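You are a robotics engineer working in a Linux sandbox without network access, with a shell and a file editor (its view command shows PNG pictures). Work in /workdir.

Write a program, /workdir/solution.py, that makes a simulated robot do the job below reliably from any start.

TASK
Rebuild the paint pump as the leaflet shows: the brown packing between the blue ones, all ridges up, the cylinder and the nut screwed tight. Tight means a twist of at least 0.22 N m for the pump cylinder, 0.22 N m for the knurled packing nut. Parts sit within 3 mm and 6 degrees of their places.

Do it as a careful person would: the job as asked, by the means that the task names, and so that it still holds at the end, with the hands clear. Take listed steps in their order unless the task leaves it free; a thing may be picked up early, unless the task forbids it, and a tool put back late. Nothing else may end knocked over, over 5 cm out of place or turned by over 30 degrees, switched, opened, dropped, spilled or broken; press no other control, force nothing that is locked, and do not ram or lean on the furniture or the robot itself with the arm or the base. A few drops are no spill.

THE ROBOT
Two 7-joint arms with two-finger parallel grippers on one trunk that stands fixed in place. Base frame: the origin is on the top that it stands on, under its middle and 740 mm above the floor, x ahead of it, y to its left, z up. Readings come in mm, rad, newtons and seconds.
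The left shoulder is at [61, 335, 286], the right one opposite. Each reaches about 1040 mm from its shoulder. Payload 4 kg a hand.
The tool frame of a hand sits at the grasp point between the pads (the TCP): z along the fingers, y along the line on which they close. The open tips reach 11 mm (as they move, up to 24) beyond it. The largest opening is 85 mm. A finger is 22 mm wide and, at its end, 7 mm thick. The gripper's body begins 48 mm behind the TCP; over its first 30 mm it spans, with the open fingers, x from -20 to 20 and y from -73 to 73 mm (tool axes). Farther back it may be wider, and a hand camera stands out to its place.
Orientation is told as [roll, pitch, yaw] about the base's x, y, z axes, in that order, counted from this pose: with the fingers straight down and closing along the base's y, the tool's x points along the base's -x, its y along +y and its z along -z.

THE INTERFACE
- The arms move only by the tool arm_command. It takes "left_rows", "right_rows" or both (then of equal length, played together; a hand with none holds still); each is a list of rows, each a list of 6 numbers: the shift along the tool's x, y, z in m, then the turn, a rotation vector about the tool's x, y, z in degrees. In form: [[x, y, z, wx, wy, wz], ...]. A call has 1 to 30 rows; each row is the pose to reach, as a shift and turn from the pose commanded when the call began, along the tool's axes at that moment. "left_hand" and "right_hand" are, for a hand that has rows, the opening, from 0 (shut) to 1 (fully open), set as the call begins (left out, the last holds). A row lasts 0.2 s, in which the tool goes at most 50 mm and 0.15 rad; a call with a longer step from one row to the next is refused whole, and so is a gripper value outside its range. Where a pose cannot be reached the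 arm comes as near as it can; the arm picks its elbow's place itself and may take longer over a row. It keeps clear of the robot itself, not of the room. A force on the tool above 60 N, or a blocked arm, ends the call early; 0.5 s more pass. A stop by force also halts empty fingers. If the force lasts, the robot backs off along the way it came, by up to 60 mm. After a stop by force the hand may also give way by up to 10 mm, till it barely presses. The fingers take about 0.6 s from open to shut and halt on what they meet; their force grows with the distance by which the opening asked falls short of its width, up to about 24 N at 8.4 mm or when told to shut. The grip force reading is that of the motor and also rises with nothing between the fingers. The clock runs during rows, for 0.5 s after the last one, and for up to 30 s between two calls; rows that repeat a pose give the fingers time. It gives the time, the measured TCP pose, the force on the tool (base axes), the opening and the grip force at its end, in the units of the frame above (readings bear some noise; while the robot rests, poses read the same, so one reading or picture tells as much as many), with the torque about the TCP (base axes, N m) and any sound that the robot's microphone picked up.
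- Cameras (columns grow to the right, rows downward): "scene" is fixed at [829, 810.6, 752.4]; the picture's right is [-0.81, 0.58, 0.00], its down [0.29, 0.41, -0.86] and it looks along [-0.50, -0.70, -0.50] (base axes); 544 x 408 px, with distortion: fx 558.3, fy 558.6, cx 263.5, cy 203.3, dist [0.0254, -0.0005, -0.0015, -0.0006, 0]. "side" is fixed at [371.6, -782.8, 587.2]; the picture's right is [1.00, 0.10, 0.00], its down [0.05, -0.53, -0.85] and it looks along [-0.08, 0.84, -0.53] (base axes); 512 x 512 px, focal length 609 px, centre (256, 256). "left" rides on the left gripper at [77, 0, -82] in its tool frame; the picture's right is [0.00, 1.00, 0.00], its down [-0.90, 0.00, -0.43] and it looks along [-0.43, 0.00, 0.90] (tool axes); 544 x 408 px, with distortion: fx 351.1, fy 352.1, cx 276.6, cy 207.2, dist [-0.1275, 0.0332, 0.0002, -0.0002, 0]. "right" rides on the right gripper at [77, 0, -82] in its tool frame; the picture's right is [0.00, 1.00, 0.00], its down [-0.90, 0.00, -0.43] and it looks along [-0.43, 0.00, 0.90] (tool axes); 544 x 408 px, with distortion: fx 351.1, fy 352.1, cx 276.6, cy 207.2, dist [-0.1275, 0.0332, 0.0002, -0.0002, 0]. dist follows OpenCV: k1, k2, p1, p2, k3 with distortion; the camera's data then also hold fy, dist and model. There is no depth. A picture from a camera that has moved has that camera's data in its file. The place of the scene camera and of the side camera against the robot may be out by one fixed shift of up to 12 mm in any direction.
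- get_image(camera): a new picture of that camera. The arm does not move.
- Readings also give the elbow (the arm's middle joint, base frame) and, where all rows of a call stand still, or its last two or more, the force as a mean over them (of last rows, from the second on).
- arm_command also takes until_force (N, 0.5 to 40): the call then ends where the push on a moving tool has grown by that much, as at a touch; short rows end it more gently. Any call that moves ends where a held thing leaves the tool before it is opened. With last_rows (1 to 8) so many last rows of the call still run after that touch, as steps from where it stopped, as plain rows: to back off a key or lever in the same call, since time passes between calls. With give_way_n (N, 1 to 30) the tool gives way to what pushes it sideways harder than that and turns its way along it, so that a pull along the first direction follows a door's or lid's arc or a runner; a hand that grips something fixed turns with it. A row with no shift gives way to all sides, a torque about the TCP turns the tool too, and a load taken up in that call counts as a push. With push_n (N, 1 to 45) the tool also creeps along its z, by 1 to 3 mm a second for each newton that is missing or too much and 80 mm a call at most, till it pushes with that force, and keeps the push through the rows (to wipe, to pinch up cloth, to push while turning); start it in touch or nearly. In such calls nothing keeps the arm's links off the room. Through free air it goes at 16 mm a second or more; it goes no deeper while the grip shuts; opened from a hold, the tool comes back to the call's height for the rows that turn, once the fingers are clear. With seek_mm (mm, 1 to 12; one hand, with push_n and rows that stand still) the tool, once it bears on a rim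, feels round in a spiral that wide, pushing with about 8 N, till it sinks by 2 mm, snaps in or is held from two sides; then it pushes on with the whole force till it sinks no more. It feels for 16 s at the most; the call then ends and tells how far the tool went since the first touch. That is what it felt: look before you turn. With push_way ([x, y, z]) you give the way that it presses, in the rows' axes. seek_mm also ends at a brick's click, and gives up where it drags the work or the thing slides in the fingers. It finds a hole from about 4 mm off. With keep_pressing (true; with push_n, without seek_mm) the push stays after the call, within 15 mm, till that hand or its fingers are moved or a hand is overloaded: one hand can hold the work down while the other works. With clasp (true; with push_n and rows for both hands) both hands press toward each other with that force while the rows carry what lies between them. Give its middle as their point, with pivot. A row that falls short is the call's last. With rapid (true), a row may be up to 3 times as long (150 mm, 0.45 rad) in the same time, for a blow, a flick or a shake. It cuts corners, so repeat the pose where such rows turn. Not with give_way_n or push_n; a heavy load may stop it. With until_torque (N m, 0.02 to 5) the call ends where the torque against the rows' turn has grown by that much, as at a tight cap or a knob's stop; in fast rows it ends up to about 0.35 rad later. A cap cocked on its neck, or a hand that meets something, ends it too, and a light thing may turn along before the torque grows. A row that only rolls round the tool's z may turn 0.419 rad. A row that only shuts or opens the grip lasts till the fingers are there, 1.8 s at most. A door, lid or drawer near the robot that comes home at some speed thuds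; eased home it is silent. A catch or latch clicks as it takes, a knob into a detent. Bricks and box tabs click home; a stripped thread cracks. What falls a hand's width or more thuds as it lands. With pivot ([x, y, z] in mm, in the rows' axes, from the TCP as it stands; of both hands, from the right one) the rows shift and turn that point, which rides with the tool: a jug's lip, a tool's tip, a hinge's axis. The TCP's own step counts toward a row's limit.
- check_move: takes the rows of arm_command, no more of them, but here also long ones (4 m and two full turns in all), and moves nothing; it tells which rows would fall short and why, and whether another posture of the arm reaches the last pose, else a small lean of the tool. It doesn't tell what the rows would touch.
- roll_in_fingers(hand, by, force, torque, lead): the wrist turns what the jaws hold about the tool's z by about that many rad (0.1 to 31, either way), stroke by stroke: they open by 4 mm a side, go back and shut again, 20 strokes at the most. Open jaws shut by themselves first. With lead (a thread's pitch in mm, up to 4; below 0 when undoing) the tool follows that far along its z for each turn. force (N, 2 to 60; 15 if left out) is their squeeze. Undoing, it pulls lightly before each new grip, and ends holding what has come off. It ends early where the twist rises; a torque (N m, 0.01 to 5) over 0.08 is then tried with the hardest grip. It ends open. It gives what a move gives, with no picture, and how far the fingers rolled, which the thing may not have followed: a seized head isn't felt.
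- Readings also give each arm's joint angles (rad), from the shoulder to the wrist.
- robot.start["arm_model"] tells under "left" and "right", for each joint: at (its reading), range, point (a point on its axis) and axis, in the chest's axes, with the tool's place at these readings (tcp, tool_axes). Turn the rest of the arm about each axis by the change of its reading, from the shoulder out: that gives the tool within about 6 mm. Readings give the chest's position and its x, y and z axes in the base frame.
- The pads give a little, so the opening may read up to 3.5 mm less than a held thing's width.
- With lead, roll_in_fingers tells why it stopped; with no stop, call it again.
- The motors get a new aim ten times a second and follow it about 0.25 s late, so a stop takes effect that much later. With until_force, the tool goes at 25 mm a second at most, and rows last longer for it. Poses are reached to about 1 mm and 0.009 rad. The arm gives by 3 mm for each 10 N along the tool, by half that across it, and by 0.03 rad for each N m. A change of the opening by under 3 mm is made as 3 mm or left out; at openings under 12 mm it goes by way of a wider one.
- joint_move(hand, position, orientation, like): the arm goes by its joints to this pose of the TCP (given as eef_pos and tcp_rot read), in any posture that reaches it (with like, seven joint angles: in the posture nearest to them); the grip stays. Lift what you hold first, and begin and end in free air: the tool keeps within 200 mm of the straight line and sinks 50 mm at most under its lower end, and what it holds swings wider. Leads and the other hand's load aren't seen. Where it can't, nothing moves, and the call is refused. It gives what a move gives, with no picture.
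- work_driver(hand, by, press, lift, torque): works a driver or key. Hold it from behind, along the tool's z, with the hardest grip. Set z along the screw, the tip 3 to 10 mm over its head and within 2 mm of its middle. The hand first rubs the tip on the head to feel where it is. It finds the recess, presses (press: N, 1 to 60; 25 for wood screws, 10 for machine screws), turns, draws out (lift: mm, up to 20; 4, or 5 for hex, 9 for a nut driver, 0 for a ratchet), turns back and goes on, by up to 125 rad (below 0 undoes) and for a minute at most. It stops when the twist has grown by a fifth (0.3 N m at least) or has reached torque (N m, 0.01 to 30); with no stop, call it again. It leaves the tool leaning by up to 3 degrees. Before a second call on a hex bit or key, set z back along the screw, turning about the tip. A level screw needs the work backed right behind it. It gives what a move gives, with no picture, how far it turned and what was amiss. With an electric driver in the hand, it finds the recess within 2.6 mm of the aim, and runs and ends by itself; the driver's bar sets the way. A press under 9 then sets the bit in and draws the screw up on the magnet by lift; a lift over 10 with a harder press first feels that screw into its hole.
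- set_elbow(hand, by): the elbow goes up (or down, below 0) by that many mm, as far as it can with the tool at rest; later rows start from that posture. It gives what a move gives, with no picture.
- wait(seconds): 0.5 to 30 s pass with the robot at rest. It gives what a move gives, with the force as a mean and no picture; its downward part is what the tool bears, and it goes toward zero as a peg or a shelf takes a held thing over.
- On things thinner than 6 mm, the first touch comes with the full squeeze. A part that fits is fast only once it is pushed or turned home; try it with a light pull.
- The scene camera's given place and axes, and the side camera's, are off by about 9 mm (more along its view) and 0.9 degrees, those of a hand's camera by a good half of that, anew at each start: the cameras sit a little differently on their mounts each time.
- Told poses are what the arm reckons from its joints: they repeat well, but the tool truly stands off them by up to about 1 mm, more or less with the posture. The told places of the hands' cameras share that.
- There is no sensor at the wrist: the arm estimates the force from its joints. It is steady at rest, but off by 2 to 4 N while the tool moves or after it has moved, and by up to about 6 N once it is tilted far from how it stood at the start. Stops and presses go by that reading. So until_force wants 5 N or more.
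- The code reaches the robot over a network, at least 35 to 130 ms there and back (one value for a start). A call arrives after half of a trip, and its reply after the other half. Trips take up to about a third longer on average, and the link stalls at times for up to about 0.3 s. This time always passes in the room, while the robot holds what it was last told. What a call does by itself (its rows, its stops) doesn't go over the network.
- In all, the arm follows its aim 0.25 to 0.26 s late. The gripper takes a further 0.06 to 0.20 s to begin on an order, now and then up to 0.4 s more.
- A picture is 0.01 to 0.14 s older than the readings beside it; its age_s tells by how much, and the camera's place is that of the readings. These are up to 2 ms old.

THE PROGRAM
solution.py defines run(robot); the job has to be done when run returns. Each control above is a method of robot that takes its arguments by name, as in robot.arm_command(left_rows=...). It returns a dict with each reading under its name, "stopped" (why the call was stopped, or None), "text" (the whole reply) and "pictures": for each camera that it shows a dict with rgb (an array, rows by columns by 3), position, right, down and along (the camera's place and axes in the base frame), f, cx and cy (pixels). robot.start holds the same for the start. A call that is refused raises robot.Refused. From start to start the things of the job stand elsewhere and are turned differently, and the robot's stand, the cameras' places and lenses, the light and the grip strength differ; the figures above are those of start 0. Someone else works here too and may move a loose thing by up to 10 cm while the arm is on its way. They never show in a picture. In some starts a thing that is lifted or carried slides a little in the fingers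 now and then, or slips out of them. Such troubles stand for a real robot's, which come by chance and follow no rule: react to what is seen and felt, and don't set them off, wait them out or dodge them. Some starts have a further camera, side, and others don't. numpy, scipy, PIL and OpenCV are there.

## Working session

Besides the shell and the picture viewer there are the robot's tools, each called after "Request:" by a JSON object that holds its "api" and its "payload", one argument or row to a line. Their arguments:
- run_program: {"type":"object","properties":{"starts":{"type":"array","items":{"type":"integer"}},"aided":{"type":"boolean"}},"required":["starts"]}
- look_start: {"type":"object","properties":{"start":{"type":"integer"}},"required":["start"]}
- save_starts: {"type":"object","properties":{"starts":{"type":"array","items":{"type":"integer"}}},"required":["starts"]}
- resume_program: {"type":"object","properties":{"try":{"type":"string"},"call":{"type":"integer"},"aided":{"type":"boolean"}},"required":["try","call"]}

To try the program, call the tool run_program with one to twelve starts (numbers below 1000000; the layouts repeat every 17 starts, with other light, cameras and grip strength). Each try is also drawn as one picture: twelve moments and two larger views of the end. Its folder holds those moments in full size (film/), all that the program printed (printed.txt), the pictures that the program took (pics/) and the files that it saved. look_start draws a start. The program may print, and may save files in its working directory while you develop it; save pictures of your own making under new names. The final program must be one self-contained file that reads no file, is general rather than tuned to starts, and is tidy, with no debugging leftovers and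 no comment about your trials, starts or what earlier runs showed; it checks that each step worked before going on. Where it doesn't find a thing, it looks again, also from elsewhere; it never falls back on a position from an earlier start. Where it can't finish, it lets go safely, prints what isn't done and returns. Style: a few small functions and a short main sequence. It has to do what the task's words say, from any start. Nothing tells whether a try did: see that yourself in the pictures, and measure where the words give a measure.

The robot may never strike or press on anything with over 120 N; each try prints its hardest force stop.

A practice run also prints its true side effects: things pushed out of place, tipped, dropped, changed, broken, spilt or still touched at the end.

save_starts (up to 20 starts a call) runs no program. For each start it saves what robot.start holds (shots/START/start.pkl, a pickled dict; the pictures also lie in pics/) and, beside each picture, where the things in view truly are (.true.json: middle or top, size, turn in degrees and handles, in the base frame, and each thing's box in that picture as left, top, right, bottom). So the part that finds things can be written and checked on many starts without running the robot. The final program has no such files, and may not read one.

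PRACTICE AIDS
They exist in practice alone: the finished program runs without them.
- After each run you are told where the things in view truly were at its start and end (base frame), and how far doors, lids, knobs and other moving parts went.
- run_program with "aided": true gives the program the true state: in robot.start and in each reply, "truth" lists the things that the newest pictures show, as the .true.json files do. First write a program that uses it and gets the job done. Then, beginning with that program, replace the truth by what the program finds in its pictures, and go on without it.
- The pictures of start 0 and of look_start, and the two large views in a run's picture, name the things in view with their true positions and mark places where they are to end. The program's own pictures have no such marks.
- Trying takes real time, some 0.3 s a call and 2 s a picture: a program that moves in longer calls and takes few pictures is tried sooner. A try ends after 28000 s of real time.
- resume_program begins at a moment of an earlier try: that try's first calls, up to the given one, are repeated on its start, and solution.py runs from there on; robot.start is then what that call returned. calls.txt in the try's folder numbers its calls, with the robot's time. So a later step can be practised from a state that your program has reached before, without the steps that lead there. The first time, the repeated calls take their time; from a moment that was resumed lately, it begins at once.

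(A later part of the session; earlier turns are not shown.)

View /tmp/m.png

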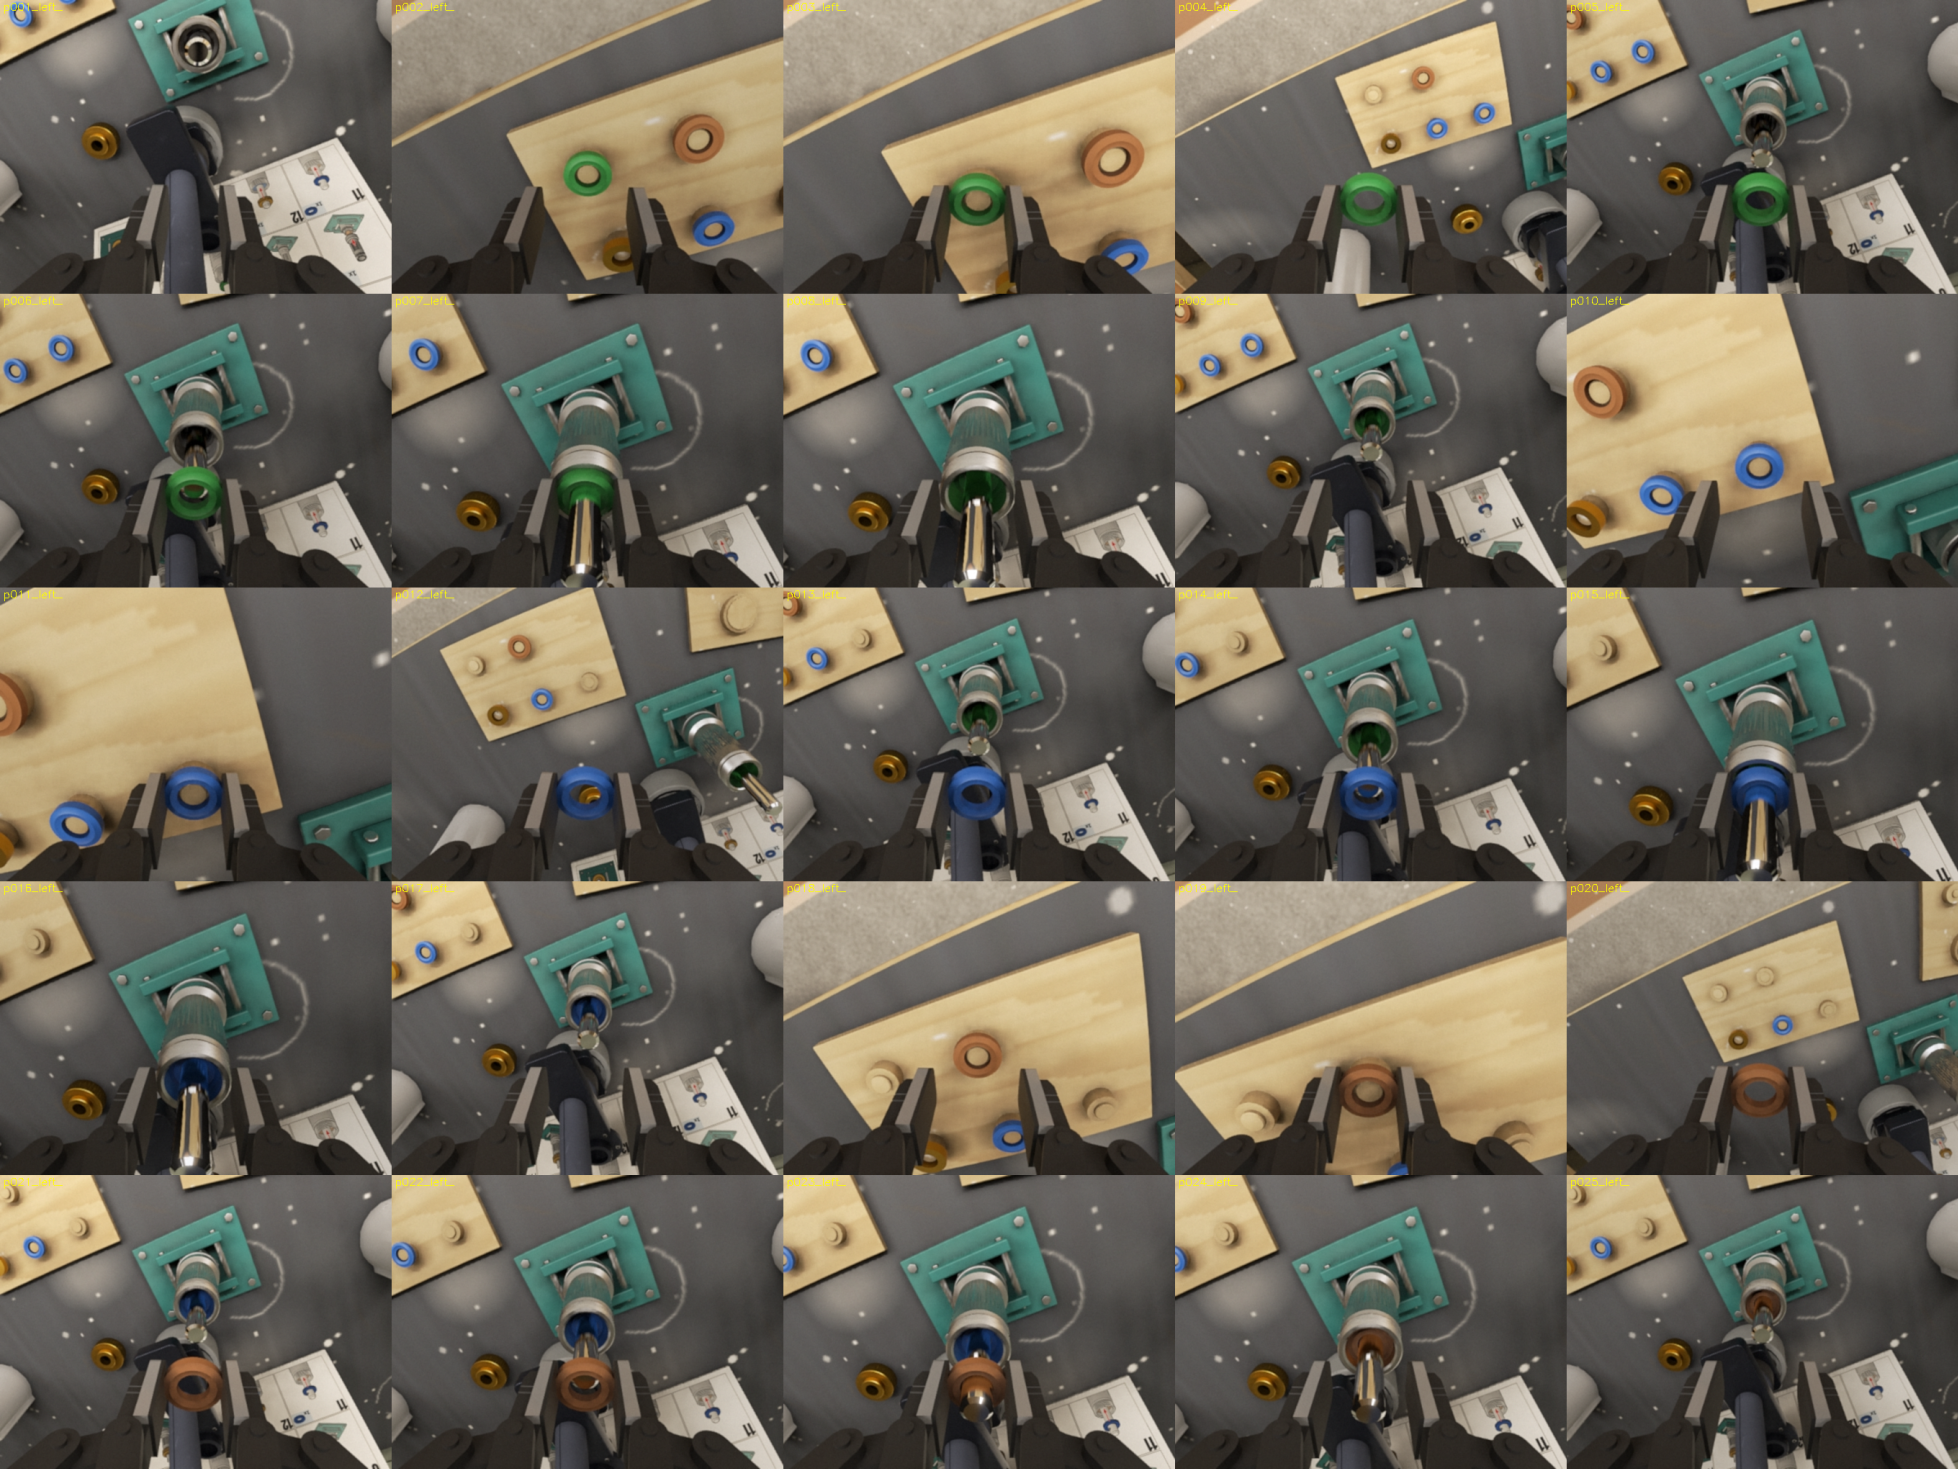

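```bash
cd /workdir && ls -la . dev dev/src runs && cat mk.sh && cat dev/src/a_head.py dev/src/b_vision.py
```

```text
.:
total 60
drwxr-xr-x  7 agent agent  4096 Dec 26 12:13 .
drwxr-xr-x 22 root  root   4096 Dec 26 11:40 ..
drwxr-xr-x  3 agent agent  4096 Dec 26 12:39 dev
-rwxr-xr-x  1 agent agent   180 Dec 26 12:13 mk.sh
-rw-r--r--  1 agent agent   878 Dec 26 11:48 mont.py
drwxr-xr-x  2 agent agent  4096 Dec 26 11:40 pics
drwxr-xr-x 19 agent agent  4096 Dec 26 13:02 runs
drwxr-xr-x 19 agent agent  4096 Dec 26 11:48 shots
-rw-r--r--  1 agent agent 24389 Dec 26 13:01 solution.py
drwxr-xr-x  3 agent agent  4096 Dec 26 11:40 start0

dev:
total 72
drwxr-xr-x 3 agent agent 4096 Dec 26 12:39 .
drwxr-xr-x 7 agent agent 4096 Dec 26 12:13 ..
-rw-r--r-- 1 agent agent 1654 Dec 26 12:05 cam.py
-rw-r--r-- 1 agent agent 1125 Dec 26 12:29 dv.py
-rw-r--r-- 1 agent agent 1433 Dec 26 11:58 kin.py
-rw-r--r-- 1 agent agent 1802 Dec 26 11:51 lib0.py
-rw-r--r-- 1 agent agent 1486 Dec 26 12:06 m1.py
-rw-r--r-- 1 agent agent 1496 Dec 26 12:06 m2.py
-rw-r--r-- 1 agent agent 1005 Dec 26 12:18 m3.py
-rw-r--r-- 1 agent agent  829 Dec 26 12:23 m4.py
-rw-r--r-- 1 agent agent  460 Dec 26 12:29 m5.py
-rw-r--r-- 1 agent agent  530 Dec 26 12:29 m6.py
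-rw-r--r-- 1 agent agent  246 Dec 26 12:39 m7.py
-rw-r--r-- 1 agent agent 4329 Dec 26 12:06 meas.py
-rw-r--r-- 1 agent agent 2159 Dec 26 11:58 plan0.py
drwxr-xr-x 2 agent agent 4096 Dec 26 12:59 src
-rw-r--r-- 1 agent agent  862 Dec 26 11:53 view.py

dev/src:
total 40
drwxr-xr-x 2 agent agent  4096 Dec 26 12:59 .
drwxr-xr-x 3 agent agent  4096 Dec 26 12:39 ..
-rw-r--r-- 1 agent agent  1333 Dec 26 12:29 a_head.py
-rw-r--r-- 1 agent agent 10518 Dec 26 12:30 b_vision.py
-rw-r--r-- 1 agent agent  6915 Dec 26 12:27 c_arm.py
-rw-r--r-- 1 agent agent  4757 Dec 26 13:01 x_exp.py

runs:
total 76
drwxr-xr-x 19 agent agent 4096 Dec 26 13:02 .
drwxr-xr-x  7 agent agent 4096 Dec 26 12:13 ..
drwxr-xr-x  3 agent agent 4096 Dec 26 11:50 002_start4
drwxr-xr-x  4 agent agent 4096 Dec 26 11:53 003_start4
drwxr-xr-x  4 agent agent 4096 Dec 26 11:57 004_start4
drwxr-xr-x  4 agent agent 4096 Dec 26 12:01 005_start4
drwxr-xr-x  4 agent agent 4096 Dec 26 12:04 006_start4
drwxr-xr-x  4 agent agent 4096 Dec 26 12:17 007_start0
drwxr-xr-x  4 agent agent 4096 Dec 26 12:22 008_start0
drwxr-xr-x  4 agent agent 4096 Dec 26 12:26 009_start0
drwxr-xr-x  4 agent agent 4096 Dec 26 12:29 010_start0
drwxr-xr-x  4 agent agent 4096 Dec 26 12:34 011_start0
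drwxr-xr-x  4 agent agent 4096 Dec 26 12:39 012_start0
drwxr-xr-x  4 agent agent 4096 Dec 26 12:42 013_start0
drwxr-xr-x  4 agent agent 4096 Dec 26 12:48 014_start0
drwxr-xr-x  4 agent agent 4096 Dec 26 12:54 015_start0
drwxr-xr-x  4 agent agent 4096 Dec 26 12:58 016_start0
drwxr-xr-x  4 agent agent 4096 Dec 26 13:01 017_start0
drwxr-xr-x  4 agent agent 4096 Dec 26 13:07 018_start0
#!/bin/bash
cd /workdir; cat dev/src/a_head.py dev/src/b_vision.py dev/src/c_arm.py dev/src/x_exp.py - > solution.py; python3 -c "import ast;ast.parse(open('solution.py').read())"
"""Rebuild the paint pump in the leaflet's order. Lengths are in mm, angles in rad."""
from collections import namedtuple
from functools import cached_property

import cv2
import numpy as np
from scipy.optimize import least_squares
from scipy.spatial.transform import Rotation

UP = np.array([0.0, 0.0, 1.0])
DOWN = np.diag([-1.0, 1.0, -1.0])  # the tool's axes at roll = pitch = yaw = 0


class Trouble(Exception):
    """A step that could not be done."""


def about_z(a):
    c, s = np.cos(a), np.sin(a)
    return np.array([[c, -s, 0], [s, c, 0], [0, 0, 1.0]])


def about_y(a):
    c, s = np.cos(a), np.sin(a)
    return np.array([[c, 0, s], [0, 1, 0], [-s, 0, c]])


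def turned(vector):
    return Rotation.from_rotvec(vector).as_matrix()


def wrap(a):
    return (a + np.pi) % (2 * np.pi) - np.pi


def unit(v):
    return v / np.linalg.norm(v, axis=-1, keepdims=True)


def spokes(n):
    """Level unit vectors all round."""
    a = np.linspace(0, 2 * np.pi, int(n), endpoint=False)
    return np.c_[np.cos(a), np.sin(a), 0 * a]


def at(place, z):
    """The point at height z over a place."""
    return np.array([place[0], place[1], z], float)


def apart(a, b):
    """Distance in plan."""
    return float(np.hypot(a[0] - b[0], a[1] - b[1]))


def bearing(a, b):
    return float(np.arctan2(b[1] - a[1], b[0] - a[0]))


# ---------------------------------------------------------------- seeing round things

class Shape:
    """A solid of revolution: its half section as (radius, height) corners, the corners that
    show as edges, and the upright walls whose flanks show."""

    def __init__(self, section, edges, walls=()):
        self.section = np.array(section, float)
        self.edges, self.walls = self.section[list(edges)], walls
        self.radius, self.height = self.section.max(axis=0)
        solid = np.zeros((1500, 300), np.uint8)
        cv2.fillPoly(solid, [np.round((self.section + [0, 10]) * 10).astype(np.int32)], 1)
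        self.solid = cv2.erode(solid, np.ones((3, 3), np.uint8))

    def outline(self, eye):
        """Points and tangents of the edges that can be seen from eye, in the shape's frame."""
        points, tangents = [], []
        for r, z in self.edges:
            out = spokes(24 + 2.5 * r)
            points.append(r * out + z * UP)
            tangents.append(np.cross(UP, out))
        for r, low, high in self.walls:
            if np.hypot(*eye[:2]) > 1.5 * r:
                z = np.arange(low, high, 1.5)
                for a in bearing((0, 0), eye) + np.arccos(r / np.hypot(*eye[:2])) * np.array([-1, 1]):
                    points.append(np.c_[r * np.cos(a) + 0 * z, r * np.sin(a) + 0 * z, z])
                    tangents.append(np.tile(UP, (len(z), 1)))
        points, tangents = np.vstack(points), np.vstack(tangents)
        steps = np.r_[np.arange(0.4, 5, 0.4), np.arange(5, 110, 1.5)]
        ray = points[:, None] + unit(eye - points)[:, None] * steps[:, None]
        row = np.clip(np.round((ray[..., 2] + 10) * 10), 0, 1499).astype(int)
        column = np.clip(np.round(np.hypot(ray[..., 0], ray[..., 1]) * 10), 0, 299).astype(int)
        seen = ~self.solid[row, column].any(axis=1)
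        return points[seen], tangents[seen]


class Torus(Shape):
    def __init__(self, radius, height):
        self.radius, self.height, self.edges = radius, height, np.array([[radius - height / 2, height / 2]])

    def outline(self, eye):
        out = spokes(80)
        middle = out * self.edges[0, 0] + self.edges[0, 1] * UP
        across = unit(np.cross(np.cross(UP, out), eye - middle)) * self.height / 2
        return middle + across, np.cross(UP, out)


class MirrorBall(Shape):
    """What shows of a polished ball is the mirrored rim of what it rests on."""

    def __init__(self, radius):
        self.radius, self.height, self.edges = radius, 2 * radius, np.array([[0, 1.5 * radius]])

    def outline(self, eye):
        points = self.radius * (UP + unit(unit(eye - self.radius * UP) + unit(spokes(48) - 0.27 * UP)))
        return points, unit(np.roll(points, -1, axis=0) - np.roll(points, 1, axis=0))


class View:
    """A picture and the pose of its camera, corrected by the error of the camera's mount."""

    def __init__(self, picture, mount=np.zeros(6)):
        self.rgb = picture["rgb"]
        self.size = np.array(self.rgb.shape[1::-1])
        self.focal = np.array([picture["f"], picture.get("fy", picture["f"])])
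        self.middle = np.array([picture["cx"], picture["cy"]])
        self.dist = np.array(picture.get("dist", np.zeros(5)), float)
        self.told = (np.array(picture["position"], float),
                     np.array([picture[k] for k in ("right", "down", "along")], float).T)
        self.free = np.ones(self.rgb.shape[:2], np.uint8)
        self.remount(mount)

    def remount(self, mount):
        position, axes = self.told
        self.eye, self.axes = position + axes @ mount[:3], axes @ turned(mount[3:])

    def project(self, points):
        local = (np.asarray(points, float) - self.eye) @ self.axes
        depth = np.maximum(local[..., 2], 1.0)
        x, y = np.clip(local[..., 0] / depth, -2, 2), np.clip(local[..., 1] / depth, -2, 2)
        k1, k2, p1, p2, k3 = self.dist
        r = x * x + y * y
        gain = 1 + r * (k1 + r * (k2 + r * k3))
        bent = np.stack([x * gain + 2 * p1 * x * y + p2 * (r + 2 * x * x),
                         y * gain + p1 * (r + 2 * y * y) + 2 * p2 * x * y], axis=-1)
        return bent * self.focal + self.middle

    def on_level(self, pixel, z):
        """Where the ray through a pixel meets the height z."""
        flat = ((np.asarray(pixel, float) - self.middle) / self.focal).reshape(1, 1, 2)
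        ray = self.axes @ np.append(cv2.undistortPoints(flat, np.eye(3), self.dist).ravel(), 1)
        return self.eye + ray * (z - self.eye[2]) / ray[2]

    def shows(self, pixels):
        inside = ((pixels > 2) & (pixels < self.size - 3)).all(axis=-1)
        u, v = np.moveaxis(np.clip(np.round(pixels), 0, self.size - 1).astype(int), -1, 0)
        return inside & (self.free[v, u] > 0)

    def scale(self, point):
        """Pixels to the millimetre at a point."""
        return self.focal[0] / np.linalg.norm(point - self.eye)

    @cached_property
    def smooth(self):
        image = cv2.GaussianBlur(self.rgb.astype(np.float32), (0, 0), 0.8)
        return np.sqrt(image + 10) * (20 / np.sqrt(np.percentile(image, 70) / 130))

    @cached_property
    def edge_maps(self):
        """For twelve directions, how clearly an edge with that normal runs through each pixel."""
        gx = cv2.Sobel(self.smooth, -1, 1, 0, scale=0.125)
        gy = cv2.Sobel(self.smooth, -1, 0, 1, scale=0.125)
        xx, xy, yy = (gx * gx).sum(2), (gx * gy).sum(2), (gy * gy).sum(2)
        total = xx + yy + 1e-3
        maps = []
        for a in np.arange(12) * np.pi / 12:
            share = (xx * np.cos(a) ** 2 + xy * np.sin(2 * a) + yy * np.sin(a) ** 2) / total
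            maps.append((share ** 4 * total / (total + 16) * self.free).astype(np.float32))
        return maps

    def trace(self, shape, foot, axes=np.eye(3)):
        """A shape's outline as it would show: its points, their pixels and normals there."""
        points, tangents = shape.outline((self.eye - foot) @ axes)
        world = foot + points @ axes.T
        pixels = self.project(world)
        along = unit(self.project(world + 0.1 * tangents @ axes.T) - pixels + 1e-9)
        return points, pixels, np.c_[along[:, 1], -along[:, 0]]

    def match(self, shape, foot, reach, axes=np.eye(3)):
        """Slide a shape's outline over the picture by up to reach; gives the best score and shift."""
        _, pixels, normals = self.trace(shape, foot, axes)
        n = int(np.ceil(reach * self.scale(foot + shape.height * UP)))
        bins = np.round(np.arctan2(normals[:, 1], normals[:, 0]) * 12 / np.pi).astype(int) % 12
        votes, count = np.zeros((2, 2 * n + 1, 2 * n + 1), np.float32)
        for pixel, k in zip(np.round(pixels).astype(int), bins):
            (u0, v0), (u1, v1) = np.clip(pixel - n, 0, self.size), np.clip(pixel + n + 1, 0, self.size)
            window = np.s_[v0 - pixel[1] + n:v1 - pixel[1] + n, u0 - pixel[0] + n:u1 - pixel[0] + n]
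            if u1 > u0 and v1 > v0:
                votes[window] += self.edge_maps[k][v0:v1, u0:u1]
                count[window] += self.free[v0:v1, u0:u1]
        score = votes / np.maximum(count, 0.7 * len(pixels) + 1)
        v, u = np.unravel_index(score.argmax(), score.shape)
        return float(score[v, u]), np.array([u - n, v - n], float)

    def edges_near(self, shape, foot, axes, width):
        """The edges within width pixels of a shape's outline: its points, their pixels and normals."""
        points, pixels, normals = self.trace(shape, foot, axes)
        steps = np.arange(-width - 0.75, width + 0.76, 0.25)
        line = (pixels[:, None] + normals[:, None] * steps[:, None]).astype(np.float32)
        colour = cv2.remap(self.smooth, line[..., 0], line[..., 1], cv2.INTER_CUBIC)
        slope = np.linalg.norm(colour[:, 6:] - colour[:, :-6], axis=2)
        peak = slope.argmax(axis=1)
        good = (peak > 0) & (peak < slope.shape[1] - 1) & (slope.max(axis=1) > 5) & self.shows(pixels)
        found = pixels + normals * steps[peak + 3, None]
        return points[good], found[good], normals[good]

    def misfit(self, edges, foot, axes=np.eye(3)):
        points, pixels, normals = edges
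        return ((self.project(foot + points @ axes.T) - pixels) * normals).sum(axis=1)


Fix = namedtuple("Fix", "foot axes score")


def refine(views, shape, foot, rise=0.0, lean=0.0, axes=np.eye(3)):
    """Fit a shape to the edges round it. rise and lean tell how unsure its height and tilt are."""
    def pose(x):
        return foot + x[:3], turned([x[3], x[4], 0]) @ axes

    def residuals(x):
        return np.concatenate([v.misfit(e, *pose(x)) for v, e in zip(views, edges)] + [x / doubt])

    doubt = np.array([20, 20, rise + 1e-3, lean + 1e-5, lean + 1e-5])
    x = np.zeros(5)
    for width in (2.5, 1.5, 1.5):
        edges = [v.edges_near(shape, *pose(x), width) for v in views]
        x = least_squares(residuals, x, loss="soft_l1", f_scale=0.3, x_scale=doubt, max_nfev=12).x
    return Fix(*pose(x), np.mean([v.match(shape, pose(x)[0], 0, pose(x)[1])[0] for v in views]))


def locate(view, shape, foot, reach, rise=0.0, lean=0.0, axes=np.eye(3)):
    """Find a shape within reach of a guess for its foot."""
    best = None
    for dz in np.linspace(-rise, rise, 2 * int(rise / 4) + 1) if rise >= 4 else [0.0]:
        guess = foot + dz * UP
        for span in (reach, min(reach, 3)):
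            score, shift = view.match(shape, guess, span, axes)
            edge = guess + axes[:, 2] * shape.edges[:, 1].mean()
            guess = guess + view.on_level(view.project(edge) + shift, edge[2]) - edge
        if best is None or score > best[0]:
            best = score, guess
    return refine([view], shape, best[1], rise, lean, axes)


def solve_mount(views, shape, foot, mount):
    """Fit the camera's mount and the place of a fixed shape to several views of it."""
    def residuals(x):
        for view in views:
            view.remount(x[:6])
        misfits = [v.misfit(e, at(x[6:], foot[2])) for v, e in zip(views, edges)]
        return np.concatenate(misfits + [x[:6] / doubt[:6]])

    doubt = np.array([6, 6, 10, 0.01, 0.01, 0.01, 10, 10])
    x = np.r_[mount, foot[:2]]
    for width in (2.5, 1.5):
        edges = [v.edges_near(shape, getattr(v, "seen", at(x[6:], foot[2])), np.eye(3), width) for v in views]
        x = least_squares(residuals, x, loss="soft_l1", f_scale=0.3, x_scale=doubt, max_nfev=20).x
        residuals(x)
        for v in views:
            v.__dict__.pop("seen", None)
    return x[:6], at(x[6:], foot[2]), float(np.median(np.abs(residuals(x))))
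```

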